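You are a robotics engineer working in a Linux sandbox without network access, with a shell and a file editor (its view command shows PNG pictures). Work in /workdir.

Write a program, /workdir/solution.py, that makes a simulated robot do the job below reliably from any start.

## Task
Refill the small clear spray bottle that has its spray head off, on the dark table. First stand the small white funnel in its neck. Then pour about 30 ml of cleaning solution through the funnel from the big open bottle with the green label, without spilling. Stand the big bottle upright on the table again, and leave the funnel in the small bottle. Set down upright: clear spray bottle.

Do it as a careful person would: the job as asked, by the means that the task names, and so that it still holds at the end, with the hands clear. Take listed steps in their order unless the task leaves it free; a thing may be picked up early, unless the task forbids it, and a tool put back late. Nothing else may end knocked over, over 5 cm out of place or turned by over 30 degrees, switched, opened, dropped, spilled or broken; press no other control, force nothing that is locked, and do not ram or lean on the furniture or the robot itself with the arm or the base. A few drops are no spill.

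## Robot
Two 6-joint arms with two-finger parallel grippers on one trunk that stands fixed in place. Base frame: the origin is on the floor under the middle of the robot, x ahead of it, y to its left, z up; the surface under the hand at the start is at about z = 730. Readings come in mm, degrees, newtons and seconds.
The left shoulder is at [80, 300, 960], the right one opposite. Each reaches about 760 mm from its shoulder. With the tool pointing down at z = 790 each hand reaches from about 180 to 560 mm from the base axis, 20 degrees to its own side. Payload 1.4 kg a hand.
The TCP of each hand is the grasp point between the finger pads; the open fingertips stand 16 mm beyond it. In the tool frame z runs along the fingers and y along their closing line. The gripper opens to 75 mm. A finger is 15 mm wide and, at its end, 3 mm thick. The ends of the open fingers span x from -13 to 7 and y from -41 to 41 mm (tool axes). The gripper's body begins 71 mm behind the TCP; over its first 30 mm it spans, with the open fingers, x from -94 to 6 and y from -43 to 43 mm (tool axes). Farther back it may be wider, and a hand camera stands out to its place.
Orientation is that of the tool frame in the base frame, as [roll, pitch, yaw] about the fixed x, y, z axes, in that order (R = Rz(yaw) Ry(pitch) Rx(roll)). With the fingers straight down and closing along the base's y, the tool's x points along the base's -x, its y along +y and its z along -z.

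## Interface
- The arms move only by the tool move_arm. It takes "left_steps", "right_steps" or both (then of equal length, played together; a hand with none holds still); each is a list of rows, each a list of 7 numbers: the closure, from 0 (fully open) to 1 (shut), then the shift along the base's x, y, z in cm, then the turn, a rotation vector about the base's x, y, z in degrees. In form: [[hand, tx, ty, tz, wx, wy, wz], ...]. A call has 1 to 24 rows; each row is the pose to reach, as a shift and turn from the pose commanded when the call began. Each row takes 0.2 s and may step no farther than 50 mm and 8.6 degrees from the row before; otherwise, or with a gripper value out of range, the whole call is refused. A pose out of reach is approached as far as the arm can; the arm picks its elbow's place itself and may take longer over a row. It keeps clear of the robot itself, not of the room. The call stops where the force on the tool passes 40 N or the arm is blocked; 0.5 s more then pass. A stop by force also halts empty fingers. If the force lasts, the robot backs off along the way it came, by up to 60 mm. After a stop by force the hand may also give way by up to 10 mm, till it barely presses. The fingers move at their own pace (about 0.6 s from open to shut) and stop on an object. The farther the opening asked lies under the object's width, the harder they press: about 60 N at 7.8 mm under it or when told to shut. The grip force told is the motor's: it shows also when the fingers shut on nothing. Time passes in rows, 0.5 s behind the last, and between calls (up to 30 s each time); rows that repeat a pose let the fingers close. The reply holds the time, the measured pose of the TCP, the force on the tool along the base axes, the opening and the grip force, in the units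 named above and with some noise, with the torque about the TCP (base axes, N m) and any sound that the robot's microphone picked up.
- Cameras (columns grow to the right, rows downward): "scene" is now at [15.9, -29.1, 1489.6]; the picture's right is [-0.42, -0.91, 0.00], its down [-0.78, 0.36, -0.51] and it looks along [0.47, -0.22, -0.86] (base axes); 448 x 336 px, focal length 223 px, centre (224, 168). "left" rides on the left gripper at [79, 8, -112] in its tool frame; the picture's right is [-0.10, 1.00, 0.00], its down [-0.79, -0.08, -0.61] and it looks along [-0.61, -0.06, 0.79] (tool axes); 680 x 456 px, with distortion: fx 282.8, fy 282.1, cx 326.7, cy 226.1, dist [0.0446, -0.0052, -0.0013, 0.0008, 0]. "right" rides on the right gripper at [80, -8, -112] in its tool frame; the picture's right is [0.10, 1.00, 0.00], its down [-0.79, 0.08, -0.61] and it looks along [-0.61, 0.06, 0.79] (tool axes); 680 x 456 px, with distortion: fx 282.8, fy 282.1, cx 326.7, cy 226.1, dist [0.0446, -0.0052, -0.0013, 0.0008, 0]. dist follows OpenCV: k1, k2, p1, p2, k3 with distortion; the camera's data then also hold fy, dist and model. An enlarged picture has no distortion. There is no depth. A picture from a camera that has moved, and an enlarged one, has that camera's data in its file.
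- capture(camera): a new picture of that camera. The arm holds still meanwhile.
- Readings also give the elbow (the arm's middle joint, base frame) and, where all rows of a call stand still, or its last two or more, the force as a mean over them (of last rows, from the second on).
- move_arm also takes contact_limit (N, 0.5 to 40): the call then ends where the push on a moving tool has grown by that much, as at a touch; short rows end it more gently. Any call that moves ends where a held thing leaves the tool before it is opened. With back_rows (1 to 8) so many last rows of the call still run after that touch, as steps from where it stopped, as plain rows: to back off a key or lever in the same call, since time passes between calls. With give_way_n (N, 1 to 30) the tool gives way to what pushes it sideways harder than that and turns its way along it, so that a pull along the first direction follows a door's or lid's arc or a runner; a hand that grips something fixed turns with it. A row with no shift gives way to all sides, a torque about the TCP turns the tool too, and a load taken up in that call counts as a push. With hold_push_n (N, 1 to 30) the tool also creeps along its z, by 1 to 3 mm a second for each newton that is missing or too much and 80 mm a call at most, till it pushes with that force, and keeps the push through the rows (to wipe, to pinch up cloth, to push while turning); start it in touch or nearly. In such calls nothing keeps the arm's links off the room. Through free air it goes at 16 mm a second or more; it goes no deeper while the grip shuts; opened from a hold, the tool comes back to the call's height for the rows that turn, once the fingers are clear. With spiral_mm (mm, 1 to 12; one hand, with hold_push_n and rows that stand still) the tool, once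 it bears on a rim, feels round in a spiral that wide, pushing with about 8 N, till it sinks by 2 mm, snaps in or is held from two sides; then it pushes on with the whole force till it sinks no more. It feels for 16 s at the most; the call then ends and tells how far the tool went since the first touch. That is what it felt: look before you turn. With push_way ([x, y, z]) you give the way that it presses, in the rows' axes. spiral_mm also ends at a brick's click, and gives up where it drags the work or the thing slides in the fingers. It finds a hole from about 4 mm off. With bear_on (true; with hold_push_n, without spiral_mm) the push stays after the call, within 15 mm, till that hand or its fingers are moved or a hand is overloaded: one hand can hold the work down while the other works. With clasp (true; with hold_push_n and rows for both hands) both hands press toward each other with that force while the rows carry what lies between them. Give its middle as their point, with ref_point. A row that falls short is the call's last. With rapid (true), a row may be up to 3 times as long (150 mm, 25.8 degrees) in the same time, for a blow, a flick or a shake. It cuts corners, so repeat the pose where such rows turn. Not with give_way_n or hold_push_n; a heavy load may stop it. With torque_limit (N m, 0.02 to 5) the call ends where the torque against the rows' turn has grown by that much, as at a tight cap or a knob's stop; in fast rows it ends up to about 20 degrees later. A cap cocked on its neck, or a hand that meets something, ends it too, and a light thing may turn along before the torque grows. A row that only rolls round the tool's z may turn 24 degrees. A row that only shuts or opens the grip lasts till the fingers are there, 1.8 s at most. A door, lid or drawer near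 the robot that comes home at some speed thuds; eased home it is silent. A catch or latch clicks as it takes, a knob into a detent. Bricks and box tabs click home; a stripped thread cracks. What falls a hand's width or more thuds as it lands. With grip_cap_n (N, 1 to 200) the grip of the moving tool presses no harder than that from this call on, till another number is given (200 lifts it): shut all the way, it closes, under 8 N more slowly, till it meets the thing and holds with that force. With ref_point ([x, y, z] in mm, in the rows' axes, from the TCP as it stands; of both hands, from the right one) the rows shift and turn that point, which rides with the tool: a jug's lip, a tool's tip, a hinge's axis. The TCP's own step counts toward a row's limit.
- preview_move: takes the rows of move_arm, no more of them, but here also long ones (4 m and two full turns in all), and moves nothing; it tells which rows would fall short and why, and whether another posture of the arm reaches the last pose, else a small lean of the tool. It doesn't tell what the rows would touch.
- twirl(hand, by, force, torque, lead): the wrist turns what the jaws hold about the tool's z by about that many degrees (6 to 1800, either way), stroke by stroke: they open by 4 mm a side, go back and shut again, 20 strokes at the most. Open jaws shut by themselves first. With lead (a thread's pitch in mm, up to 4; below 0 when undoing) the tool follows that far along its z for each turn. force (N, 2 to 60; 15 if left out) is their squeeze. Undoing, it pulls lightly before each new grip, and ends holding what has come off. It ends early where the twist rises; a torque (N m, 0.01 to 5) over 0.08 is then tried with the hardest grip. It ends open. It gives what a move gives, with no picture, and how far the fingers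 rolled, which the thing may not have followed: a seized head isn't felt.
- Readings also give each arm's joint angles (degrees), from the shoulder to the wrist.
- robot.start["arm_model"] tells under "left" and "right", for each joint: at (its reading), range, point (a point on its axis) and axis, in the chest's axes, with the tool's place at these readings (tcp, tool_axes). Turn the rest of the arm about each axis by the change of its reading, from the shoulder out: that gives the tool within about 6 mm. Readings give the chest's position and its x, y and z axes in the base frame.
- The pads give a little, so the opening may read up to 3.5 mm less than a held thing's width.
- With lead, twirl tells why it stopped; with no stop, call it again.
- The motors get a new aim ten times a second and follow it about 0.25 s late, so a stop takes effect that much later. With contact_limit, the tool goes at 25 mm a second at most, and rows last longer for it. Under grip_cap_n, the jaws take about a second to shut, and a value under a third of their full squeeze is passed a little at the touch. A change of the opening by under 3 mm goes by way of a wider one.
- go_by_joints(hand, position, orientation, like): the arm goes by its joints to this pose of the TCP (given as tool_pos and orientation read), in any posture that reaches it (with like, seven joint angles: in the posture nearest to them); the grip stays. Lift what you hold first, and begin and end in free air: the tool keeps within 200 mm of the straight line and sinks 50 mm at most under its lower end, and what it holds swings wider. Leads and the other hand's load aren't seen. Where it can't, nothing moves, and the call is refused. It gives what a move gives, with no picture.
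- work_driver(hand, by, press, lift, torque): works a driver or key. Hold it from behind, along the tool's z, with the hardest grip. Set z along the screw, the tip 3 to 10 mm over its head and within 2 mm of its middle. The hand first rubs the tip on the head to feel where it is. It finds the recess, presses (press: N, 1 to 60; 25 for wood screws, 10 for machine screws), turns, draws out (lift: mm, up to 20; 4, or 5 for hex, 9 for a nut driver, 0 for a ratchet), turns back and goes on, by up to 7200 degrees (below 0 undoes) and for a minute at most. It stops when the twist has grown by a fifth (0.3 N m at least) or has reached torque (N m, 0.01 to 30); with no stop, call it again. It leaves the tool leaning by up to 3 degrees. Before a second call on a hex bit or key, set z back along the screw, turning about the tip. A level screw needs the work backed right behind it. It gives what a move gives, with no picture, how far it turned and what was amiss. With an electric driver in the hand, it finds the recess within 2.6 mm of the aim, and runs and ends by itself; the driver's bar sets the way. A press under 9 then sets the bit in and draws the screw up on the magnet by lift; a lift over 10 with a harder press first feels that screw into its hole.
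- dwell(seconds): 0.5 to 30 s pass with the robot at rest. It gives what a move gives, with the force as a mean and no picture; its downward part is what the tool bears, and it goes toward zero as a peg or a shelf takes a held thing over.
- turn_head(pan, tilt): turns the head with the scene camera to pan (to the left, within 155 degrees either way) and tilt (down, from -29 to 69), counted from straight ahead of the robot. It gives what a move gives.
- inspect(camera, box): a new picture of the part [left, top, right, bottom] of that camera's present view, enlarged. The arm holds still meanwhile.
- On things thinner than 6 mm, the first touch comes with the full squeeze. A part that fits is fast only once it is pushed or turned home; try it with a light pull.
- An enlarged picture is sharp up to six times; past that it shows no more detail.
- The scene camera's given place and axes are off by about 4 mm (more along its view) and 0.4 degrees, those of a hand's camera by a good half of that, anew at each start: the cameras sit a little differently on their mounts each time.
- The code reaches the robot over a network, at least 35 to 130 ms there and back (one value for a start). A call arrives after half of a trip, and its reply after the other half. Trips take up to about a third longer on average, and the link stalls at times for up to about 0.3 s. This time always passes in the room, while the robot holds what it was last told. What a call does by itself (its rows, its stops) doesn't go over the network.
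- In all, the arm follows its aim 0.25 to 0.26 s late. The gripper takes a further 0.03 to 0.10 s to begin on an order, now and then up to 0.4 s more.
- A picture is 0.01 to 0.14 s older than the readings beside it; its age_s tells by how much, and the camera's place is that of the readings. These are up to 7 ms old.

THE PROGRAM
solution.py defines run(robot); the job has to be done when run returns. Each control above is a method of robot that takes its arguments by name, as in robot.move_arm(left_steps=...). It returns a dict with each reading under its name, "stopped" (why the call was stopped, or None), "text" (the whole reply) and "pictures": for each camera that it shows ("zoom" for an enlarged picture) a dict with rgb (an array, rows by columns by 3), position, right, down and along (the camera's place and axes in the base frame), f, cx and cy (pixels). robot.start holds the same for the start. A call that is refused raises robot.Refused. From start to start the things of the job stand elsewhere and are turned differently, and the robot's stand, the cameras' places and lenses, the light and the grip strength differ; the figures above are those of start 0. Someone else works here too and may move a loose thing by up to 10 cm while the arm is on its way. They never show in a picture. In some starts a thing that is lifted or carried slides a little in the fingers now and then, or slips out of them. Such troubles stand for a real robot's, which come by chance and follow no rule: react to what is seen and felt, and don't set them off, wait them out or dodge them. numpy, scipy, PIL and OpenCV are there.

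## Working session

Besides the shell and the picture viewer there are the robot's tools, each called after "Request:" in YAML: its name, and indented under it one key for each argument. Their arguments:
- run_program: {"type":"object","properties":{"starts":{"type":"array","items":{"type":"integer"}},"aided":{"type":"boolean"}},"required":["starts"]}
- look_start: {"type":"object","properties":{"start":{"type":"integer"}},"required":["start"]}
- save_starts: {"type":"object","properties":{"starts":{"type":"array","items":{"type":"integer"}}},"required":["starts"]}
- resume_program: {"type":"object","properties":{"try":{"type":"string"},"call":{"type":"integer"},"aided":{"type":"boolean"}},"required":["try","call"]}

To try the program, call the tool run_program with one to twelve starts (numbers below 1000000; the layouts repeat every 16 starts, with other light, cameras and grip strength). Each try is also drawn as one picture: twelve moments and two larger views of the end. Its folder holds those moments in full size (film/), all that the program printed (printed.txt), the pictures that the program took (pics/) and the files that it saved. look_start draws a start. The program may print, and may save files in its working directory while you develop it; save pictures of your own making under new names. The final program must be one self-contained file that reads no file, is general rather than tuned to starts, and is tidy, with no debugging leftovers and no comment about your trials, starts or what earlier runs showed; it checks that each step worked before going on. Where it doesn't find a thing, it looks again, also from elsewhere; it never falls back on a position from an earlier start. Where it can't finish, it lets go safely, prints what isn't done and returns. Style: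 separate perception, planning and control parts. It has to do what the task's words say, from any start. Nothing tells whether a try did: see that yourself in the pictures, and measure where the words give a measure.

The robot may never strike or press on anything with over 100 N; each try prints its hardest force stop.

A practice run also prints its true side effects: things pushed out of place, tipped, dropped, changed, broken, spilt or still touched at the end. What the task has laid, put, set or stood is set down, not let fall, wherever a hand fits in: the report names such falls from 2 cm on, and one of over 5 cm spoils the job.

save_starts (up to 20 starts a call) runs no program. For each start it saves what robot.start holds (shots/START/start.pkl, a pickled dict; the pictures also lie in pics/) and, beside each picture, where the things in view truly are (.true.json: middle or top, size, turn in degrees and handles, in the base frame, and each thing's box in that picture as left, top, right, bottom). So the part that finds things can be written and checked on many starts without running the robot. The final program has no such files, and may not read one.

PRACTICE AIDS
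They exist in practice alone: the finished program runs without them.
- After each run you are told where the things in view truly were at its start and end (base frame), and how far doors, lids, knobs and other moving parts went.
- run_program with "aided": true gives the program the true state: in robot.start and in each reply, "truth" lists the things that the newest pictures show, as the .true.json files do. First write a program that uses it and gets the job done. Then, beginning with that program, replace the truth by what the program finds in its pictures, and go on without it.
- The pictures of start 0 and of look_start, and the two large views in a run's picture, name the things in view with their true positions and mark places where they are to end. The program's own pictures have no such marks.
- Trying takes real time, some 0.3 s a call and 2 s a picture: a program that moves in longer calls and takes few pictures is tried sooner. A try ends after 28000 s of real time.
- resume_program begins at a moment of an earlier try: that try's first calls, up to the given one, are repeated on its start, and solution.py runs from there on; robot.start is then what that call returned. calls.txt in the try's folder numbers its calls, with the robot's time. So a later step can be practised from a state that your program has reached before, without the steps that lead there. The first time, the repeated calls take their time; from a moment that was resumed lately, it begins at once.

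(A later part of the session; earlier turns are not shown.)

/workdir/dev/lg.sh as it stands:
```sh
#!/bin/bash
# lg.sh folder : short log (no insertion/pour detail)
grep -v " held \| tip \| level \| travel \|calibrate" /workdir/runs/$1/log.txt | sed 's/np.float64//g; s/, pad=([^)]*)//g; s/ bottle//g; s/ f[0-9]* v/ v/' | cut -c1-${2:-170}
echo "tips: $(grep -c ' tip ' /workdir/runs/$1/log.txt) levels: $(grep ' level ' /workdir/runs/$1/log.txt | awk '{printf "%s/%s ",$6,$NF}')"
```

```bash
cd /workdir; cat src/e_plan.py
```

```text
YAWS = np.arange(-180, 180, 15)
OTHER = {"left": "right", "right": "left"}


def park_posture(arm, pitch=60):
    """The hand high and drawn back, out of the head's view of the table."""
    pose = Pose(np.array([225.0, 295.0 if arm.side == "left" else -295.0, 1090.0]), tool_axes(0, 60))
    return arm.solve([pose.turned([0, pitch - 60, 0], pose.out([-44, 0, -165]))])[0][0]


def upright_frame(place, height=0.0):
    return Pose(place.at(height), turn(turn_between(UP, place.axis)))


def path_score(space, path, level_axis):
    """How good a path of joint angles is: roomy, short, and with a tool's level_axis well above level."""
    p, R = space.arm.chain(path)[:2]
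    leeways = space.arm.leeway(path)
    if leeways.min() < min(*leeways[[0, -1]], 12) - 2 or (level_axis is not None and (R @ level_axis)[:, 2].min() < np.cos(np.radians(68))):
        return -np.inf
    gaps, run = space.gap(path), np.r_[0, np.cumsum(np.linalg.norm(np.diff(p, axis=0), axis=1))]
    wanted = np.minimum(np.minimum(gaps[0] + 0.15 * run, gaps[-1] + 0.15 * (run[-1] - run)), ROOMY + 10)
    return np.min(gaps - wanted) - 0.01 * run[-1] if gaps.min() > min(*gaps[[0, -1]] - 3, 10) else -np.inf


def route(space, start, goal, level_axis=None):
    """A clear path of joint angles to a goal posture, or None. Detours are tried only where the plain ways fail."""
    def by_way_of(postures, up, down):
        stations = [up[-1], *postures, down[-1]]
        return np.vstack([up, *map(joint_line, stations, stations[1:]), down[::-1]])

    arm = space.arm
    first, last = arm.poses([start, goal])
    lifts = [(straight(arm, [first, first.shifted(early * UP)], start), straight(arm, [last, last.shifted(late * UP)], goal))
             for early, late in ((0, 0), (60, 60), (0, 70), (70, 0), (130, 130))]
    lifts = [(up, down) for up, down in lifts if up is not None and down is not None]
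    plain = [straight(arm, [first, last], start)] + [by_way_of(hub, *lift) for lift in lifts for hub in ([], [park_posture(arm)])]
    asides = (start + goal) / 2 + np.random.default_rng(0).uniform(-1, 1, (40, 6)) * (25, 30, 30, 35, 25, 30)
    for paths in (plain, (by_way_of([aside], *lift) for aside in asides for lift in lifts[:2])):
        scored = [(path_score(space, path, level_axis), path) for path in paths if path is not None and np.abs(path[-1] - goal).max() < 1]
        score, path = max(scored, key=lambda pair: pair[0], default=(-np.inf, None))
        if score > -np.inf:
            return path
    return None


def way_out(space, pose):
    """A pose a little back or up from one among the things, where the hand has most room; or None."""
    ways = [UP] if space.held is not None else [-pose.R[:, 2], unit(UP - pose.R[:, 2]), UP]
    for distances in ((45, 65), (25, 35)):
        courses = [[pose.shifted(distance * way) for distance in distances] for way in ways]
        room = space.rate(courses)[0]
        if room.max() > -50:
            return courses[np.argmax(room)][-1]
    return None


def sight_gap(scene, eye, place, heights):
    """How clear the view of a thing is, in front of it and behind it, where the dark table should be."""
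    targets = np.array([place.at(height) for height in heights])
    ends = eye + (targets - eye) * ((eye[2] - TABLE_Z) / np.maximum(eye[2] - targets[:, 2:], 10))
    front = gap_to_things(scene.things, np.linspace(eye, targets, 24)).min() - 20
    behind = min(gap_to_things(scene.things, np.linspace(targets, ends, 12)).min() - 20, depth_inside(scene.table, ends[:, :2]).min() - 20)
    if len(scene.litter):
        behind = min(behind, 0.5 * (cKDTree(scene.litter).query(np.linspace(targets, ends, 12)[6:, :, :2])[0].min() - 28))
    return min(front, 0) + 0.25 * np.clip(behind, -30, 0)


@dataclass
class Grip:
    """How a hand takes a thing: its heading and pitch as if the thing stood, the height on the thing and the place on the pads."""
    yaw: float
    pitch: float
    height: float
    pad: tuple

    def pose(self, place, back=0.0, rise=0.0):
        """The tool's pose on the thing, or so far back along the fingers and above it."""
        frame = upright_frame(place, self.height)
        R = frame.R @ tool_axes(self.yaw, self.pitch)
        return Pose(frame.p - R @ self.pad - back * R[:, 2] + rise * UP, R)

    def held(self):
        return standing((0, 0)).into(self.pose(standing((0, 0))))


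def held_axes(held):
    """The axes of a held thing in the tool's frame: ahead, along the fingers' closing line, and its own."""
    ahead = unit(np.cross([0, 1, 0], held.axis))
    return np.c_[ahead, np.cross(held.axis, ahead), held.axis]


def carrying_pose(held, place, yaw):
    """The pose of a tool that heads along yaw and has a held thing at a place."""
    R = upright_frame(place).R @ turn(yaw * UP) @ held_axes(held).T
    return Pose(place.foot - R @ held.foot, R)


@dataclass
class Choice:
    """A rated way to do a step, with the postures of its course."""
    score: float
    how: object
    postures: np.ndarray

    @property
    def posture(self):
        return self.postures[0]


def ranked(space, options, courses, liking):
    """The options whose courses leave room enough, the best first."""
    choices = [Choice(min(gap, ROOMY) + liking(option), option, postures)
               for option, gap, postures in zip(options, *space.rate(courses)) if gap > space.least_gap]
    return sorted(choices, key=lambda choice: -choice.score)


def pair_score(first, second):
    return min(first.score, second.score) + 0.2 * (first.score + second.score)


def swing(arm, place, yaw):
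    """By how much a heading differs from the way that the arm points to a place."""
    return abs((yaw - yaw_of(place.foot - arm.base) + 180) % 360 - 180)


# ---- The funnel ----

FUNNEL_APPROACH = ((80.0, 40.0), (30.0, 27.0), (10.0, 13.0), (0.0, 0.0))  # back along the fingers, and up
SEATING_PITCHES = (70, 62, 80, 55, 48, 40)  # with steeper ones the funnel would hide the neck from the hand's camera


def funnel_grips(funnel, pitches):
    """Grips on two opposite points of the rim."""
    if funnel.upright:
        return [Grip(yaw, pitch, 57.0 if pitch < 90 else 61.0, (-4, 0, 0)) for pitch in pitches for yaw in YAWS]
    return [Grip(yaw_of(funnel.axis) + roll, pitch, 57.0, (-4, 0, 5))
            for pitch in pitches for roll in np.array([-20, -10, 0, 10, 20]) + (0 if pitch < 90 else 180)]


def plan_funnel_pick(space, eye, pitches):
    scene, funnel = space.scene.without(FUNNEL), space.scene.place_of(FUNNEL)
    grips = funnel_grips(funnel, pitches)
    courses = [[grip.pose(funnel, *step) for step in FUNNEL_APPROACH] for grip in grips]
    return ranked(replace(space, scene=scene), grips, courses, lambda grip: (
        sight_gap(scene, grip.pose(funnel).out(eye), funnel, (10, 57))
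        - 0.25 * abs(grip.pitch - 68) - 0.04 * swing(space.arm, funnel, yaw_of(grip.pose(funnel).R[:, 1]) - 90)))


def plan_funnel_seating(space, eye, held):
    """Headings from which a held funnel goes into the neck while the hand's camera sees its spout.

    Each course begins so far back that the camera sees the spray bottle down to its foot.
    """
    forward, _, upward = held_axes(held)[2]
    if forward < 0.05 or upward > -0.4:
        return []
    scene, small = space.scene.without(FUNNEL, SMALL), space.scene.place_of(SMALL)
    stations = ((SMALL.height + 33, max(SMALL.radius + (eye[0] - 6 - 190 * forward) / upward, 0)), (SMALL.height + 33, 0), (SEAT, 0))
    courses = {yaw: [carrying_pose(held, Place(small.at(height) - back * heading(yaw), small.axis), yaw)
                     for height, back in stations] for yaw in YAWS}
    return ranked(replace(space, scene=scene), YAWS, list(courses.values()), lambda yaw: (
        min(sight_gap(scene, pose.out(eye), small, (10, 50, 94)) for pose in courses[yaw][:2]) - 0.04 * swing(space.arm, small, yaw)))


def plan_seating(spaces, eyes):
    """(side, pick, seating) to bring the funnel straight to the spray bottle, or None."""
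    plans = [(side, pick, seating) for side, space in spaces.items() for pitch in SEATING_PITCHES
             for pick in plan_funnel_pick(space, eyes[side], [pitch])[:1]
             for seating in plan_funnel_seating(space, eyes[side], pick.how.held())[:1]]
    return max(plans, key=lambda plan: pair_score(*plan[1:]), default=None)


def moved(place, shift, yaw):
    """A funnel's place after a turn about the upright line through its middle, and a shift."""
    axis = turn(yaw * UP) @ place.axis
    return Place(place.at(30) + shift - 30 * axis, axis)


def plan_funnel_shift(spaces, eyes):
    """(side, pick, move) to put a funnel that is hard to get at in a better place first, or None.

    A move's way is a shift and a turn; its posture is that above the new place.
    """
    picks = [(side, pick) for side, space in spaces.items()
             for pick in plan_funnel_pick(space, eyes[side], range(-30, 210, 10))[:2]]
    for side, pick in sorted(picks, key=lambda pair: -pair[1].score):
        scene, funnel = spaces[side].scene.without(FUNNEL), spaces[side].scene.place_of(FUNNEL)
        held, middle = pick.how.held(), funnel.at(30) * [1, 1, 0]
        spots = [np.array([x, y, 0.0]) for x in range(270, 500, 55) for y in range(-275, 300, 55)]
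        spots = [spot for spot in spots if depth_inside(scene.table, spot[:2]) > 90 and is_free(scene, spot, 75)]
        spots = sorted(spots, key=lambda spot: np.linalg.norm(spot - middle) + np.linalg.norm(spot[:2] - scene.place_of(SMALL).foot[:2]) / 3)
        moves = [(spot - middle, yaw) for spot in spots[:24] for yaw in ([0] if funnel.upright else YAWS[::2])]
        turned = {move[1]: pick.how.pose(funnel).turned(move[1] * UP, middle) for move in moves}
        courses = [[turned[yaw].shifted(shift + rise * UP) for rise in (60, 5)] for shift, yaw in moves]
        space = replace(spaces[side], scene=scene, held=thing_balls(FUNNEL, held))
        plans = []
        for move in ranked(space, moves, courses, lambda move: -0.03 * np.linalg.norm(move[0]) - 0.02 * abs(move[1]))[:60]:
            then = scene.including(FUNNEL, moved(funnel, *move.how))
            seating = plan_seating({name: replace(other, scene=then) for name, other in spaces.items()}, eyes)
            plans += [(move.score + pair_score(*seating[1:]), move)] if seating else []
            if len(plans) > 3:
                break
        if plans:
            return side, pick, max(plans, key=lambda plan: plan[0])[1]
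    return None


def is_free(scene, spot, radius):
    """Whether the table is bare within a radius of a spot."""
    point = np.array([[spot[0], spot[1], TABLE_Z]])
    return gap_to_things(scene.things, point)[0] > radius and np.all(np.linalg.norm(scene.litter - spot[:2], axis=1) > radius - 15)


# ---- The big bottle ----

BIG_HOLDS = ((25, 78), (33, 74), (18, 88), (25, 100), (33, 100), (25, 110), (17, 108), (10, 110))  # the hand's pitch, and its height
BIG_APPROACH = ((60.0, 55.0), (55.0, 20.0), (22.0, 8.0), (0.0, 0.0))
BIG_LIFT = ((0.0, 25.0), (15.0, 70.0), (55.0, 120.0))
LIP_RADIUS = 10.4


def big_scout(grip, place):
    """A pose above the bottle's height from which the hand's camera sees all of it."""
    return Pose(place.at(175) - 150 * heading(grip.yaw), tool_axes(grip.yaw, 46))


def plan_big_pick(space):
    scene, big = space.scene.without(BIG), space.scene.place_of(BIG)
    grips = [Grip(yaw, pitch, height, (-3, 0, 0)) for pitch, height in BIG_HOLDS for yaw in np.arange(-180, 180, 5)]
    grips = [grip for grip in grips if swing(space.arm, big, grip.yaw) < 90]
    courses = [[big_scout(grip, big)] + [grip.pose(big, *step) for step in BIG_APPROACH + BIG_LIFT] for grip in grips]
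    return ranked(replace(space, scene=scene), grips, courses, lambda grip: (
        -0.3 * abs(grip.pitch - 27) - 0.3 * max(grip.height - 80, 0) - 0.05 * swing(space.arm, big, grip.yaw)))


@dataclass
class Pour:
    """The way that the bottle tips, and by how much that differs from the heading of the hand on it."""
    yaw: float
    skew: float

    TILTS = (55, 65, 74, 80, 88)
    HEIGHTS = (80, 54, 38, 31, 26)  # of the lip over the funnel's rim
    SHORT = (20, 13, 9, 7, 6)  # of the lip before the funnel's middle

    def pose(self, held, rim, tilt, shift=(0, 0, 0)):
        """The tool's pose for a tilt; rim is the funnel's upright frame, shift is (onward, left, up)."""
        in_tool = held_axes(held) @ turn(self.skew * UP)
        way = rim.R @ turn(self.yaw * UP)
        R = way @ turn([0, tilt, 0]) @ in_tool.T
        lip = np.array([-np.interp(tilt, self.TILTS, self.SHORT), 0, np.interp(tilt, self.TILTS, self.HEIGHTS)])
        return Pose(rim.p + way @ (lip + shift) - R @ (held.at(BIG.height) + LIP_RADIUS * in_tool[:, 0]), R)

    def peek(self, held, rim):
        """A pose near the pour from which the hand's camera sees past the bottle to the funnel."""
        return self.pose(held, rim, 60, (32, 1.3 * self.skew - 112 * np.sign(self.skew), 20))

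    def entry(self, held, rim):
        """The poses from the peek on to a tilt at which nothing runs out yet."""
        return [self.pose(held, rim, 64, (0, 0, 25)), self.pose(held, rim, 70)]

    def course(self, held, rim):
        return [self.peek(held, rim)] + self.entry(held, rim) + [self.pose(held, rim, tilt) for tilt in (78, 87)]


def plan_pours(space, eye, held):
    ready = space.scene.place_of(READY)
    rim = upright_frame(ready, READY.height)
    pours = [Pour(yaw, skew) for skew in (-45, -37, -28, -15, 15, 28, 37, 45) for yaw in YAWS]
    return ranked(space, pours, [pour.course(held, rim) for pour in pours], lambda pour: (
        0.5 * sight_gap(space.scene.without(READY), pour.peek(held, rim).out(eye), ready, (10, 60)) - 0.1 * abs(abs(pour.skew) - 30)))


def plan_lookout(space, eye, load):
    """Poses from which the free hand's camera sees the liquid rise; load holds the big bottle's balls."""
    scene, ready = space.scene, space.scene.place_of(READY)
    middle = ready.at(40)
    views = [(yaw, dip, distance, over) for yaw in YAWS for dip in (20, 28, 36) for distance in (270, 340, 420, 520) for over in (20, 32)]
    eyes = np.array([middle - distance * tool_axes(yaw, dip)[:, 2] for yaw, dip, distance, _ in views])
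    lines = np.linspace(eyes[:, None], [ready.at(height) for height in (5, 40, 75)], 24)
    free = gap_to_balls(np.vstack([load, space.other_arm]), lines).min((0, 2)) - 22
    near = np.linalg.norm(eyes - space.arm.base, axis=1) < 720
    options = []
    for (yaw, dip, distance, over), point, gap in zip(*(np.array(column)[near & (free > 0)] for column in (views, eyes, free))):
        R = tool_axes(yaw, dip + over)
        liking = 0.5 * min(gap, 12) - 0.02 * distance - 0.4 * dip - 0.1 * over
        options.append((Pose(point - R @ eye, R), liking, point))
    space = replace(space, hand=space.hand + [0, 0, 0, 10])
    choices = ranked(space, options, [[option[0]] for option in options],
                     lambda option: option[1] + 15 + sight_gap(scene.without(READY), option[2], ready, (10, 50)))
    return [choice for choice in choices if space.gap(choice.posture[None])[0] > 18]


def carrying(space, held):
    return replace(space, scene=space.scene.without(BIG), hand=hand_balls(2 * BIG.radius), held=thing_balls(BIG, held), target=READY)


def plan_filling(spaces, eyes):
    """(side, pick, pour, the other hand's lookout) with a clear way between them, or None."""
    plans = []
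    for side, space in spaces.items():
        picks = {(pick.how.pitch, pick.how.height): pick for pick in plan_big_pick(space)[::-1]}
        for pick in picks.values():
            held = pick.how.held()
            plans += [(side, pick, pour) for pour in plan_pours(carrying(space, held), eyes[side], held)[:4]]
    for side, pick, pour in sorted(plans, key=lambda plan: -pair_score(*plan[1:]))[:10]:
        space, held, watcher = spaces[side], pick.how.held(), spaces[OTHER[side]]
        load = np.vstack([thing_balls(BIG, held.out_of(pose)) for pose in space.arm.poses(pour.postures[2:])])
        taking, pouring = (space.arm.body(choice.postures, space.hand) for choice in (pick, pour))
        lookouts = plan_lookout(replace(watcher, other_arm=np.vstack([pouring, load])), eyes[OTHER[side]], load)
        lookouts = [lookout for lookout in lookouts if replace(watcher, other_arm=taking).gap(lookout.postures)[0] > 18]
        for lookout in lookouts[:9:2]:
            watched = replace(space, other_arm=watcher.arm.body(lookout.posture, watcher.hand))
            if route(watched, park_posture(space.arm), pick.posture) is not None and route(
                    replace(carrying(watched, held), target=None), pick.postures[-1], pour.posture, held.axis) is not None:
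                return side, pick, pour, lookout
    return None
```

```bash
cd /workdir; grep -n " held \| travel " runs/035_start107/log.txt | sed 's/np.float64//g' | tail -40 | cut -c1-220
```

```text
115:227.2 #175 f269 v80 travel right [ 711.6 -219.3  973.8] lag [-0.   0.  -0.4 -0.2 -0.3  0. ]
116:227.2 #176 f277 v81 held [19.4 -0.3  9. ] [-41.5  -0.4 -39.5] s0.47 m0.60 open 61.5 44.0 | at [ 711.8 -219.5  952.2] t19.0 B[715, -220, 932] t20
118:228.9 #177 f277 v81 travel right [ 711.  -219.2  970.6] lag [-0.  -0.   0.3 -0.7 -0.3  0. ]
119:228.9 #178 f285 v82 held [18.9 -0.3  8.8] [-41.8  -0.4 -39.2] s0.48 m0.56 open 61.5 44.1 | at [ 711.1 -219.4  949.5] t18.5 B[715, -220, 929] t20
120:230.6 #179 f285 v82 travel right [ 710.7 -219.1  970.2] lag [ 0.  -0.   0.3 -0.6 -0.3  0. ]
121:230.6 #180 f293 v83 held [19.2 -0.3  8.9] [-41.6  -0.5 -39.4] s0.47 m0.57 open 61.5 44.1 | at [ 710.7 -219.3  948.8] t18.6 B[714, -220, 929] t20
123:232.2 #181 f293 v83 travel right [ 710.7 -219.1  970.2] lag [ 0.  -0.   0.3 -0.6 -0.3  0. ]
124:232.2 #182 f301 v84 held [19.2 -0.3  9. ] [-41.6  -0.4 -39.4] s0.47 m0.63 open 61.5 43.9 | at [ 710.8 -219.3  948.7] t18.6 B[714, -220, 929] t20
125:233.9 #183 f301 v84 travel right [ 711.1 -218.4  970.6] lag [ 0.1  0.2 -0.1 -0.3 -0.2  0. ]
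126:233.9 #184 f309 v85 held [19.2 -0.3  8.8] [-41.5  -0.4 -39.5] s0.47 m0.52 open 61.5 43.8 | at [ 711.1 -218.6  949.3] t18.8 B[714, -220, 929] t20
128:235.7 #185 f309 v85 travel right [ 709.9 -221.3  970.3] lag [-0.1 -0.1  0.1 -0.1 -0.   0. ]
129:235.7 #186 f317 v86 held [19.8 -0.4  9. ] [-41.3  -0.5 -39.7] s0.47 m0.61 open 61.5 44.0 | at [ 709.6 -221.6  948.3] t18.9 B[713, -221, 928] t20
130:237.4 #187 f317 v86 travel right [ 710.4 -218.8  971.4] lag [ 0.1 -0.   0.  -0.2 -0.   0.2]
131:237.4 #188 f319 v87 held [20.  -0.4  8.9] [-41.2  -0.6 -39.8] s0.53 m0.65 open 61.5 43.9 | at [ 710.1 -219.   949.3] t19.3 B[714, -221, 929] t20
133:238.8 #189 f319 v87 travel right [ 710.5 -221.6  971.2] lag [-0.1 -0.1  0.1 -0.3 -0.  -0.3]
134:238.8 #190 f321 v88 held [19.9 -0.3  9. ] [-41.3  -0.5 -39.7] s0.52 m0.68 open 61.5 43.7 | at [ 710.3 -221.9  949.2] t19.1 B[714, -221, 929] t20
135:240.3 #191 f321 v88 travel right [ 710.3 -219.7  972.1] lag [ 0.  -0.1 -0.  -0.1 -0.1  0. ]
136:240.3 #192 f329 v89 held [19.8 -0.4  8.9] [-41.3  -0.6 -39.7] s0.48 m0.62 open 61.5 43.9 | at [ 710.1 -219.9  950.1] t19.0 B[714, -221, 930] t20
138:242.1 #193 f329 v89 travel right [ 712.4 -219.7  972.8] lag [-0.   0.1 -0.1 -0.9 -0.1  0.2]
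139:242.1 #194 f337 v90 held [20.  -0.3  9. ] [-41.2  -0.5 -39.8] s0.47 m0.58 open 61.5 44.0 | at [ 712.5 -219.8  950.7] t19.8 B[715, -220, 931] t20
140:243.8 #195 f337 v90 travel right [ 710.8 -219.   973.5] lag [ 0.1 -0.1 -0.2 -0.2 -0.  -0.1]
141:243.8 #196 f339 v91 held [19.6 -0.3  9. ] [-41.5  -0.5 -39.5] s0.52 m0.68 open 61.5 43.8 | at [ 710.8 -219.3  951.7] t19.1 B[714, -221, 931] t20
143:245.2 #197 f339 v91 travel right [ 711.2 -221.6  972.3] lag [-0.2  0.  -0.2 -0.2 -0.1  0.1]
144:245.2 #198 f347 v92 held [19.7 -0.4  8.8] [-41.3  -0.6 -39.7] s0.47 m0.53 open 61.5 44.0 | at [ 710.9 -221.8  950.5] t19.2 B[714, -221, 931] t20
145:247.2 #199 f347 v92 travel right [ 711.1 -219.7  972.1] lag [-0.   0.1 -0.2 -0.2 -0.1  0. ]
146:247.2 #200 f355 v93 held [19.7 -0.3  9. ] [-41.4  -0.5 -39.6] s0.47 m0.53 open 61.5 43.8 | at [ 711.  -219.9  950.3] t19.1 B[714, -221, 931] t20
148:249.3 #201 f355 v93 travel right [ 710.7 -219.2  974.8] lag [ 0.1 -0.1 -0.4  0.  -0.  -0.2]
149:249.3 #202 f357 v94 held [19.7 -0.3  9.1] [-41.4  -0.5 -39.6] s0.52 m0.68 open 61.5 44.0 | at [ 710.7 -219.5  952.9] t19.1 B[714, -221, 933] t20
150:251.0 #203 f357 v94 travel right [ 710.7 -220.6  973.1] lag [-0.1 -0.  -0.3  0.1 -0.1 -0.1]
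151:251.0 #204 f365 v95 held [19.9 -0.3  9.1] [-41.3  -0.5 -39.7] s0.47 m0.57 open 61.5 44.4 | at [ 710.6 -220.8  951. ] t19.1 B[714, -221, 932] t20
153:252.9 #205 f365 v95 travel right [ 710.6 -218.5  973.3] lag [ 0.1  0.  -0.5  0.2 -0.1  0. ]
154:252.9 #206 f373 v96 held [19.9 -0.3  9. ] [-41.2  -0.5 -39.8] s0.46 m0.53 open 61.5 43.9 | at [ 710.4 -218.7  951.2] t19.2 B[714, -221, 932] t20
155:254.6 #207 f373 v96 travel right [ 711.1 -221.6  973. ] lag [-0.2  0.  -0.5  0.2 -0.1  0.2]
156:254.6 #208 f381 v97 held [20.2 -0.3  9. ] [-41.1  -0.6 -39.9] s0.48 m0.52 open 61.5 44.4 | at [ 710.8 -221.7  950.6] t19.4 B[714, -221, 932] t20
158:256.5 #209 f381 v97 travel right [ 710.9 -219.2  971.9] lag [ 0.1  0.1 -0.2 -0.2  0.   0. ]
159:256.5 #210 f383 v98 held [19.  -0.3  8.9] [-41.7  -0.5 -39.3] s0.51 m0.66 open 61.5 43.5 | at [ 711.  -219.5  950.7] t18.7 B[714, -221, 931] t20
161:258.0 #211 f383 v98 travel right [ 710.3 -220.   969.9] lag [ 0.  -0.   0.4 -0.6 -0.  -0.2]
162:258.0 #212 f391 v99 held [19.4 -0.3  8.9] [-41.5  -0.5 -39.5] s0.47 m0.59 open 61.5 44.4 | at [ 710.2 -220.3  948.3] t18.8 B[713, -221, 928] t20
164:259.7 #213 f391 v99 travel right [ 710.3 -218.9  971.5] lag [ 0.1 -0.2  0.5 -0.8 -0.  -0.1]
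165:259.7 #214 f393 v100 held [19.8 -0.4  8.9] [-41.3  -0.6 -39.7] s0.52 m0.66 open 61.5 44.0 | at [ 710.2 -219.1  949.6] t19.2 B[714, -221, 929] t20
```

```bash
cd /workdir; for s in 111 98 105; do echo == $s; dev/lg.sh 035_start$s 200; done
```

```text
== 111
  6.4 #10 v2 survey [('solution', [749.0, -267.0]), ('capped', [651.0, -335.0]), ('spray', [417.0, -376.0]), ('capped', [594.0, -345.0]), ('funnel', [381.0, -219.0])]
  6.4 #10 v2 plan ['right', '27 Grip(yaw=(15), pitch=70, height=57.0)', '28 -15']
 29.9 #14 v4 sight right funnel [ 380.9 -196.5  734.5] [-1.3 -2.5] s1.00 m0.97 F[373, -209, 760] t0
 32.3 #16 v5 sight right funnel [ 377.7 -196.4  733.5] [-1.1 -2.7] s1.00 m0.96 F[373, -209, 760] t0
 34.3 #18 v6 sight right funnel [ 376.7 -197.9  733.3] [-1.1 -2.7] s1.00 m0.95 F[373, -209, 760] t0
 35.9 #20 v7 sight right funnel [ 376.3 -199.7  732.9] [-1.2 -2.7] s1.00 m0.94 F[373, -209, 760] t0
 37.4 #22 v8 sight right funnel [ 376.9 -200.9  733.7] [-1.2 -2.7] s1.00 m0.96 F[373, -209, 760] t0
 38.7 #24 v9 sight right funnel [ 377.  -201.1  733.8] [-1.2 -2.6] s1.00 m0.95 F[373, -209, 760] t0
 94.1 #81 v32 survey [('solution', [750.0, -267.0]), ('capped', [651.0, -335.0]), ('capped', [594.0, -345.0]), ('spray with the funnel', [418.0, -376.0])]
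 94.1 #81 v32 plan ['right', '20 Grip(yaw=(-20), pitch=25, height=78)', '26 Pour(yaw=(-105), skew=-15)', '19 (array([291.3,  95.6, 947.9]),)']
123.0 #83 v33 sight left spray with the funnel [ 418.6 -403.7  786.6] [-4.5  2.1] s1.00 m0.67 (rigid 0.64 cone 0.57 body 0.67) S[409, -364, 777] t0
Trouble: the solution isn't where it was.
140.8 #96 v37 survey [('solution', [750.0, -267.0]), ('capped', [651.0, -335.0]), ('capped', [594.0, -345.0]), ('spray with the funnel', [418.0, -376.0])]
140.8 #96 v37 plan ['right', '16 Grip(yaw=(5), pitch=25, height=100)', '26 Pour(yaw=(-105), skew=-15)', '23 (array([315.8,   4.7, 913.6]),)']
169.4 #99 v38 sight left spray with the funnel [ 410.6 -401.7  782.5] [-3.9  1.6] s1.00 m0.71 (rigid 0.71 cone 0.59 body 0.71) S[409, -364, 777] t0
174.8 #101 v39 sight right solution [ 749.1 -256.7  745. ] [-2.6 -2.6] s1.00 m0.82 B[740, -258, 808] t0
178.7 #103 v40 sight right solution [ 743.  -249.1  745.3] [-0.4 -3.2] s0.45 m0.84 B[740, -258, 808] t0
180.7 #105 v41 sight right solution [ 741.8 -251.2  744.4] [-0.2 -2.9] s0.62 m0.80 B[740, -258, 808] t0
182.7 #107 v42 sight right solution [ 742.  -252.8  743.4] [-1.5 -2.9] s0.69 m0.74 B[740, -258, 808] t0
184.5 #109 v43 sight right solution [ 741.  -253.8  742.4] [-1. -3.] s0.66 m0.68 B[740, -258, 808] t0
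185.9 #111 v44 sight right solution [ 741.2 -257.   743.3] [-0.9 -3. ] s0.64 m0.67 B[740, -258, 808] t0
187.4 #113 v45 sight right solution [ 741.  -257.   743.2] [-0.6 -3. ] s0.64 m0.70 B[740, -258, 808] t0
192.8 #117 v46    go err [ -2.1   0.8 -16.6] [-0.1  1.1  0.1]
216.5 #131 v52 rim [ 413.1 -365.5  862.2] [-2.9 -1.4] F[409, -364, 828] t2 centre-rim [19.7 82.1 30.5]
216.5 #132 v53 sight left spray with the funnel [ 411.4 -400.   783.8] [-4.9  3.1] s0.89 m0.78 (rigid 0.00 cone 0.56 body 0.78) S[409, -364, 777] t0
289.4 #205 v89 survey [('solution', [753.0, -268.0]), ('capped', [651.0, -335.0]), ('capped', [594.0, -345.0]), ('spray with the funnel', [418.0, -376.0])]
Done: the funnel stands in the spray, which holds about 34 ml.
tips: 20 levels: 0.0/t71 0.0/t72 0.0/t73 0.0/t74 0.0/t75 0.0/t76 0.0/t77 0.0/t78 0.0/t78 0.0/t80 9.25/t81 14.5/t81 19.25/t82 26.5/t83 33.75/t83 37.0/t74 
== 98
  6.4 #10 v2 survey [('spray', [423.0, -81.0]), ('solution', [780.0, -285.0]), ('funnel', [277.0, 22.0]), ('capped', [534.0, -157.0]), ('capped', [589.0, -148.0])]
  6.4 #10 v2 plan ['right', '27 Grip(yaw=(60), pitch=70, height=57.0)', '28 30']
 30.6 #14 v4 sight right funnel [278.1  16.5 728.2] [0.9 2.4] s1.00 m0.95 F[274, 26, 760] t0
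 32.9 #16 v5 sight right funnel [279.4  19.2 729.1] [1.1 2.4] s1.00 m0.93 F[274, 26, 760] t0
 34.6 #18 v6 sight right funnel [280.1  20.5 729.5] [1.3 2.4] s1.00 m0.88 F[274, 26, 760] t0
 36.1 #20 v7 sight right funnel [280.   21.6 730. ] [1.3 2.5] s1.00 m0.92 F[274, 26, 760] t0
 77.7 #63 v23 survey [('solution', [780.0, -285.0]), ('spray with the funnel', [424.0, -81.0]), ('capped', [534.0, -157.0]), ('capped', [589.0, -148.0])]
 77.7 #63 v23 plan ['right', '15 Grip(yaw=(0), pitch=17, height=108)', '26 Pour(yaw=(-45), skew=-15)', '29 (array([526.1, 299.8, 913.6]),)']
107.8 #66 v24 sight left spray with the funnel [429.6 -80.9 729.5] [-0.1 -0.3] s1.00 m0.88 (rigid 0.80 cone 0.88 body 0.85) S[422, -76, 777] t0
113.0 #68 v25 sight right solution [ 775.8 -282.7  713.4] [2.2 2.7] s1.00 m0.59 B[780, -278, 808] t0
Trouble: the solution isn't where it was.
132.6 #83 v29 survey [('solution', [780.0, -285.0]), ('spray with the funnel', [424.0, -81.0]), ('capped', [534.0, -157.0]), ('capped', [589.0, -148.0])]
132.6 #83 v29 plan ['right', '7 Grip(yaw=(20), pitch=18, height=88)', '28 Pour(yaw=(-75), skew=-28)', '23 (array([  26.3,  148.1, 1014.1]),)']
157.7 #85 v30 sight left spray with the funnel [420.5 -82.6 730.6] [0.3 2.5] s1.00 m0.89 (rigid 0.87 cone 0.87 body 0.89) S[422, -76, 777] t0
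163.3 #87 v31 sight right solution [ 776.9 -278.7  713.8] [1.6 2.1] s1.00 m0.73 B[780, -278, 808] t0
167.3 #89 v32 sight right solution [ 782.4 -282.8  716.6] [3.2 3.6] s0.56 m0.76 B[780, -278, 808] t0
169.2 #91 v33 sight right solution [ 783.7 -281.1  717. ] [2.8 3.5] s0.73 m0.80 B[780, -278, 808] t0
171.6 #93 v34 sight right solution [ 785.7 -279.6  719. ] [2.7 3.3] s0.81 m0.71 B[780, -278, 808] t0
175.1 #95 v35 sight right solution [ 788.  -279.1  719.9] [2.5 3.2] s0.77 m0.66 B[780, -278, 808] t0
176.5 #97 v36 sight right solution [ 788.  -279.3  720.1] [2.4 3.1] s0.83 m0.67 B[780, -278, 808] t0
178.1 #99 v37 sight right solution [ 787.9 -279.   719.8] [2.8 3.2] s0.79 m0.68 B[780, -278, 808] t0
179.5 #101 v38 sight right solution [ 788.8 -281.8  720.3] [2.3 3.1] s0.75 m0.66 B[780, -278, 808] t0
180.9 #103 v39 sight right solution [ 787.9 -282.6  720.7] [2.7 3.2] s0.76 m0.64 B[780, -278, 808] t0
186.6 #107 v40    go err [ -7.7  -0.9 -18.8] [-0.1  1.7 -0.2]
203.8 #115 v43    go err [-5.4 -2.4  3.8] [-0.   0.1  0. ]
210.2 #123 v48 rim [426.1 -86.9 855.7] [2.4 2.8] F[422, -76, 828] t3 centre-rim [-19.7  86.3  24.2]
210.2 #124 v49 sight left spray with the funnel [419.9 -82.  731.5] [0.6 2.6] s1.00 m0.91 (rigid 0.77 cone 0.91 body 0.84) S[422, -76, 777] t0
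260.9 #181 v83    go err [-11.7  -0.3   0.7] [ 0.4 -0.1 -0.3]
262.7 #182 v83    go err [-6.4 -1.4  7.8] [-0.1 -0.9 -0. ]
282.9 #196 v85 survey [('solution', [771.0, -289.0]), ('capped', [534.0, -157.0]), ('capped', [589.0, -148.0]), ('spray with the funnel', [423.0, -81.0])]
Done: the funnel stands in the spray, which holds about 28 ml.
tips: 13 levels: 0.0/t70 0.0/t71 0.0/t72 0.0/t73 0.0/t74 0.0/t75 0.0/t76 0.0/t77 0.0/t78 0.0/t79 4.0/t80 9.25/t81 12.0/t82 20.5/t82 27.5/t83 31.25/t74 
== 105
  6.0 #13 v2 survey [('spray', [483.0, -197.0]), ('capped', [451.0, -285.0]), ('capped', [509.0, -277.0]), ('solution', [697.0, -337.0]), ('funnel', [202.0, -6.0])]
  6.0 #13 v2 plan None
  6.0 #13 v2 plan ['right', '12 Grip(yaw=(-15), pitch=120, height=61.0)', '26 (array([67.7,  6.1,  0. ]), 0)']
 45.7 #18 v4 sight right funnel [203.3  17.9 727. ] [-2.9 -3.5] s1.00 m1.00 F[203, -4, 760] t0
 48.3 #20 v5 sight right funnel [200.5  16.4 729.7] [-4.8 -3.7] s1.00 m1.00 F[203, -4, 760] t0
 49.9 #22 v6 sight right funnel [197.4  16.4 731.4] [-3.3 -4.4] s1.00 m1.00 F[203, -4, 760] t0
 51.4 #24 v7 sight right funnel [195.3  15.6 731.2] [-3.  -4.7] s1.00 m1.00 F[203, -4, 760] t0
 52.6 #26 v8 sight right funnel [196.4  14.8 731.8] [-2.9 -4.8] s1.00 m1.00 F[203, -4, 760] t0
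 78.3 #53 v13 survey [('funnel', [249.0, 25.0]), ('spray', [483.0, -197.0]), ('capped', [509.0, -277.0]), ('capped', [451.0, -285.0]), ('solution', [697.0, -337.0])]
 78.3 #53 v13 plan ['left', '3 Grip(yaw=(1.7400721186150405), pitch=40, height=57.0)', '17 -45']
115.7 #57 v15 sight left funnel [251.6  25.6 730.8] [53.1 -0.7] s1.00 m0.94 F[278, 27, 745] t70
118.1 #59 v16 sight left funnel [249.7  23.5 731.6] [53.  -0.6] s1.00 m0.95 F[278, 27, 745] t70
119.8 #61 v17 sight left funnel [248.6  22.9 731.2] [53.  -0.6] s1.00 m0.97 F[278, 27, 745] t70
121.5 #63 v18 sight left funnel [247.8  22.3 731.3] [52.9 -0.5] s1.00 m0.95 F[278, 27, 745] t70
146.6 #79 v24    go err [-0.3  1.4 -6.9] [0.5 0.3 0.2]
173.8 #109 v38    go err [ 0.5  0.5 -8.7] [ 0.7  0.6 -0.2]
181.7 #122 v40 survey [('capped', [509.0, -277.0]), ('capped', [451.0, -285.0]), ('solution', [697.0, -337.0]), ('spray with the funnel', [483.0, -197.0])]
181.7 #122 v40 plan ['right', '21 Grip(yaw=(5), pitch=25, height=78)', '26 Pour(yaw=(-45), skew=-15)', '28 (array([482.7, 197.9, 913.6]),)']
211.7 #125 v41 sight left spray with the funnel [ 486.2 -196.4  727.4] [-3.2 -0.3] s1.00 m0.74 (rigid 0.74 cone 0.70 body 0.73) S[481, -194, 777] t0
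217.2 #127 v42 sight right solution [ 706.8 -338.6  757.2] [-4.2  1.4] s1.00 m0.71 B[693, -333, 808] t0
221.4 #129 v43 sight right solution [ 702.6 -336.4  756.2] [-5.5  1.1] s0.63 m0.68 B[693, -333, 808] t0
223.3 #131 v44 sight right solution [ 698.5 -335.2  756.4] [-5.6  1.4] s0.78 m0.64 B[693, -333, 808] t0
224.8 #133 v45 sight right solution [ 698.2 -334.9  758.3] [-5.7  1.4] s0.84 m0.54 B[693, -333, 808] t0
226.7 #135 v46 sight right solution [ 694.9 -334.9  754.8] [-4.2  1.7] s0.84 m0.53 B[693, -333, 808] t0
228.5 #137 v47 sight right solution [ 693.9 -334.5  752.6] [-5.2  1.8] s0.74 m0.77 B[693, -333, 808] t0
257.1 #155 v54 rim [ 485.1 -187.3  872.3] [-5.1 -1.8] F[481, -194, 828] t3 centre-rim [-65.8  61.2  25.9]
257.1 #156 v55 sight left spray with the funnel [ 486.  -195.6  727.1] [-2.9 -0.5] s1.00 m0.82 (rigid 0.82 cone 0.72 body 0.78) S[481, -194, 777] t0
321.3 #228 v89 survey [('capped', [451.0, -285.0]), ('capped', [509.0, -277.0]), ('solution', [695.0, -336.0]), ('spray with the funnel', [484.0, -197.0])]
Done: the funnel stands in the spray, which holds about 30 ml.
tips: 19 levels: 0.0/t71 0.0/t72 0.0/t73 0.0/t74 0.0/t76 0.0/t76 0.0/t77 0.0/t78 0.0/t80 6.0/t80 10.0/t81 15.5/t82 21.75/t82 27.5/t83 33.25/t74 
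```

```bash
cd /workdir; grep -n " held \| travel \|sight" runs/035_start107/log.txt | sed 's/np.float64//g' | sed -n '20,62p' | cut -c1-200; cat dev/sf.py
```

```text
35: 76.1 #52 f99 v20 held [-7.2 -0.1 -2.3] [-38.4  -0.7 -42.6] s0.79 m0.95 open 48.9 10.9 | at [563.9 -78.3 849.8] t0.5 F[563, -82, 845] t0
37: 77.8 #54 f104 v21 held [-7.7 -0.1 -1.7] [-38.3  -0.7 -42.6] s0.79 m0.95 open 48.9 10.9 | at [565.2 -77.  842.7] t0.6 F[564, -82, 837] t0
39: 79.4 #56 f109 v22 held [-7.6 -0.1 -1.8] [-38.3  -0.7 -42.6] s0.79 m0.92 open 48.9 10.9 | at [564.3 -77.5 836. ] t0.6 F[563, -82, 831] t0
41: 90.5 #60 f112 v22 travel right [ 223.9 -296.  1089.3] lag [-0.5 -0.5  0.4 -0.1 -0.2 -0.4]
44:116.9 #72 f139 v24 travel left [249.6 -10.  982. ] lag [-0.2  0.1  0.4 -0.3 -0.2 -0. ]
45:116.9 #73 f144 v25 sight left spray bottle with the funnel [569.5 -55.2 707.3] [ 2.4 -1.1] s1.00 m0.89 (rigid 0.17 cone 0.89 body 0.87) S[564, -82, 777] t0
46:122.4 #74 f144 v25 travel right [ 617.6 -185.   906.8] lag [ 0.  -0.1 -0.1 -0.1 -0.3 -0. ]
47:122.4 #75 f147 v26 sight right solution bottle [ 756.1 -225.9  735.9] [-0.4 -0.4] s0.74 m0.75 B[753, -231, 808] t0
48:126.0 #77 f150 v27 sight right solution bottle [ 750.2 -231.8  737.3] [ 2.2 -0.6] s0.49 m0.55 B[753, -231, 808] t0
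49:128.0 #79 f153 v28 sight right solution bottle [ 748.6 -230.8  736.2] [ 2.8 -1.1] s0.48 m0.54 B[753, -231, 808] t0
50:130.2 #81 f156 v29 sight right solution bottle [ 754.5 -232.2  738.4] [ 1.  -0.8] s0.48 m0.50 B[753, -231, 808] t0
51:132.4 #83 f159 v30 sight right solution bottle [ 758.1 -232.7  739. ] [-0.8 -0.6] s0.32 m0.65 B[753, -231, 808] t0
52:135.7 #86 f167 v31 held [19.8 -0.4  6.8] [-51.2   0.1 -25.8] s0.47 m0.40 open 62.9 47.4 | at [ 753.1 -232.6  814.9] t0.5 B[753, -231, 808] t0
55:142.3 #90 f169 v32 held [22.1 -0.4  4.4] [-50.4  -0.4 -27.3] s0.47 m0.76 open 61.5 43.6 | at [ 705.9 -213.9  957.5] t4.3 B[707, -215, 948] t4
56:149.8 #92 f169 v32 travel right [589.5 -25.8 922. ] lag [ 0.   0.1  0.3  0.2 -0.2 -0.3]
57:149.8 #93 f171 v33 held [22.8 -0.2  5.1] [-49.6  -1.2 -28.7] s0.49 m0.76 open 61.5 43.6 | at [575.3  -9.  913.5] t57.4 B[577, -12, 907] t57
58:152.7 #96 f180 v35 held [23.1 -0.2  5. ] [-49.3  -1.3 -29.2] s0.47 m0.84 open 61.5 44.1 | at [580.8  -3.9 928.6] t59.5 B[582, -5, 922] t60
59:154.6 #99 f189 v37 held [22.9 -0.2  5. ] [-49.5  -1.2 -28.9] s0.49 m0.87 open 61.5 44.2 | at [583.2  -5.9 926.7] t60.2 B[584, -6, 920] t60
60:159.6 #103 f198 v39 held [20.7  0.2  7.4] [-46.7  -0.3 -33.2] s0.49 m0.85 open 61.5 43.7 | at [524.8  -8.1 895.5] t65.8 B[524, -8, 890] t65
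62:159.6 #104 f203 v40 sight left spray bottle with the funnel [569.6 -55.1 706.3] [ 2.6 -1. ] s1.00 m0.85 (rigid 0.77 cone 0.66 body 0.85) S[564, -82, 777] t0
63:162.9 #107 f207 v42 held [20.6  0.2  7.5] [-46.7  -0.3 -33.2] s0.49 m0.88 open 61.5 43.3 | at [520.8  -7.6 890.4] t71.2 B[520, -8, 885] t71
65:164.5 #110 f209 v44 held [20.6  0.2  7.5] [-46.7  -0.3 -33.2] s0.49 m0.81 open 61.5 43.4 | at [520.9  -8.4 891.9] t71.8 B[520, -8, 886] t72
67:166.0 #113 f211 v46 held [20.7  0.2  7.5] [-46.6  -0.3 -33.3] s0.49 m0.80 open 61.5 43.4 | at [521.6  -7.7 890.8] t73.0 B[522, -8, 886] t73
69:167.5 #116 f213 v48 held [20.9  0.1  7.4] [-46.5  -0.4 -33.4] s0.49 m0.77 open 61.5 43.6 | at [521.4  -8.1 892.6] t74.1 B[521, -8, 887] t74
71:169.0 #119 f215 v50 held [20.6  0.2  7.5] [-46.7  -0.3 -33.2] s0.49 m0.79 open 61.5 44.0 | at [523.6  -8.  894.8] t75.2 B[523, -8, 889] t75
73:170.5 #122 f217 v52 held [21.1  0.   7.3] [-46.4  -0.5 -33.6] s0.49 m0.79 open 61.5 43.9 | at [520.7  -8.4 889.9] t75.9 B[521, -8, 884] t76
75:172.0 #125 f219 v54 held [21.2 -0.   7.3] [-46.4  -0.6 -33.6] s0.49 m0.81 open 61.5 44.0 | at [520.5  -8.3 891.2] t76.7 B[521, -8, 885] t77
77:173.6 #128 f221 v56 held [21.4 -0.1  7.2] [-46.2  -0.6 -33.9] s0.49 m0.80 open 61.5 43.9 | at [519.8  -8.7 891.9] t77.4 B[520, -8, 886] t77
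79:175.1 #131 f223 v58 held [21.4 -0.1  7.2] [-46.2  -0.6 -33.9] s0.49 m0.83 open 61.5 44.1 | at [521.2  -7.9 891.8] t78.6 B[522, -7, 886] t79
81:176.7 #134 f225 v60 held [21.7 -0.2  7.1] [-46.   -0.7 -34.2] s0.48 m0.83 open 61.5 43.5 | at [522.5  -8.7 892.9] t79.1 B[524, -8, 887] t79
83:178.2 #137 f227 v62 held [21.3 -0.1  7.2] [-46.2  -0.6 -33.9] s0.49 m0.79 open 61.5 43.8 | at [521.8  -8.8 893.5] t80.4 B[523, -8, 888] t81
85:179.8 #140 f229 v64 held [21.1  0.   7.3] [-46.3  -0.5 -33.8] s0.49 m0.77 open 61.5 43.4 | at [521.5  -9.3 893.7] t81.1 B[522, -9, 888] t81
87:181.1 #143 f231 v66 held [21.1 -0.   7.3] [-46.3  -0.5 -33.8] s0.49 m0.76 open 61.5 43.6 | at [521.7  -9.2 894. ] t81.6 B[522, -8, 889] t82
89:182.5 #146 f233 v68 held [21.1 -0.   7.3] [-46.2  -0.5 -33.8] s0.49 m0.77 open 61.5 43.4 | at [522.1  -8.8 895. ] t82.5 B[523, -8, 890] t83
91:183.8 #149 f235 v70 held [20.9  0.   7.4] [-46.3  -0.5 -33.7] s0.49 m0.76 open 61.5 43.9 | at [521.7  -9.3 895.6] t83.1 B[522, -8, 891] t83
94:210.7 #158 f235 v72 travel right [ 710.9 -219.3  974.4] lag [-0.  -0.2 -0.1 -0.3 -0.4 -0.1]
95:210.7 #159 f243 v73 held [20.  -0.3  9.5] [-41.3  -0.4 -39.7] s0.48 m0.51 open 61.5 43.8 | at [ 711.2 -219.5  952. ] t19.2 B[714, -221, 933] t20
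97:212.6 #160 f243 v73 travel right [ 710.6 -218.1  973.1] lag [ 0.1 -0.2  0.1 -0.5 -0.2  0.2]
98:212.6 #161 f245 v74 held [19.6 -0.3  9. ] [-41.3  -0.5 -39.7] s0.52 m0.67 open 61.5 43.9 | at [ 710.6 -218.3  951.2] t19.3 B[714, -221, 932] t20
99:216.8 #162 f245 v74 travel left [ 224.6  294.4 1089.3] lag [ 0.7 -0.4  0.4 -0.3  0.7  0.6]
100:218.0 #163 f245 v74 travel right [ 709.9 -221.6  971.3] lag [-0.2 -0.3  0.4 -0.4 -0.3 -0.1]
101:218.0 #164 f247 v75 held [19.9 -0.4  9. ] [-41.2  -0.6 -39.8] s0.52 m0.68 open 61.5 44.2 | at [ 709.7 -221.8  949.2] t19.1 B[713, -221, 930] t20
103:219.4 #165 f247 v75 travel right [ 710.1 -219.   971.5] lag [ 0.1 -0.1 -0.  -0.1 -0.1  0. ]
# sf.py run cols width idx...  : show fits (idx) or views (vN)
exec(open('/workdir/dev/vis.py').read())
L=loadlog(sys.argv[1]); ims=[]
for a in sys.argv[4:]:
    if a[0]=='v':
        v=getview(L,int(a[1:])); v.hidden[:]=0; ims.append(draw(v,[],1.3,a+' t%.0f'%L['views'][int(a[1:])]['t']))
    else: ims+=showfits(L,[int(a)])
mont(ims,int(sys.argv[2]),int(sys.argv[3]))
```

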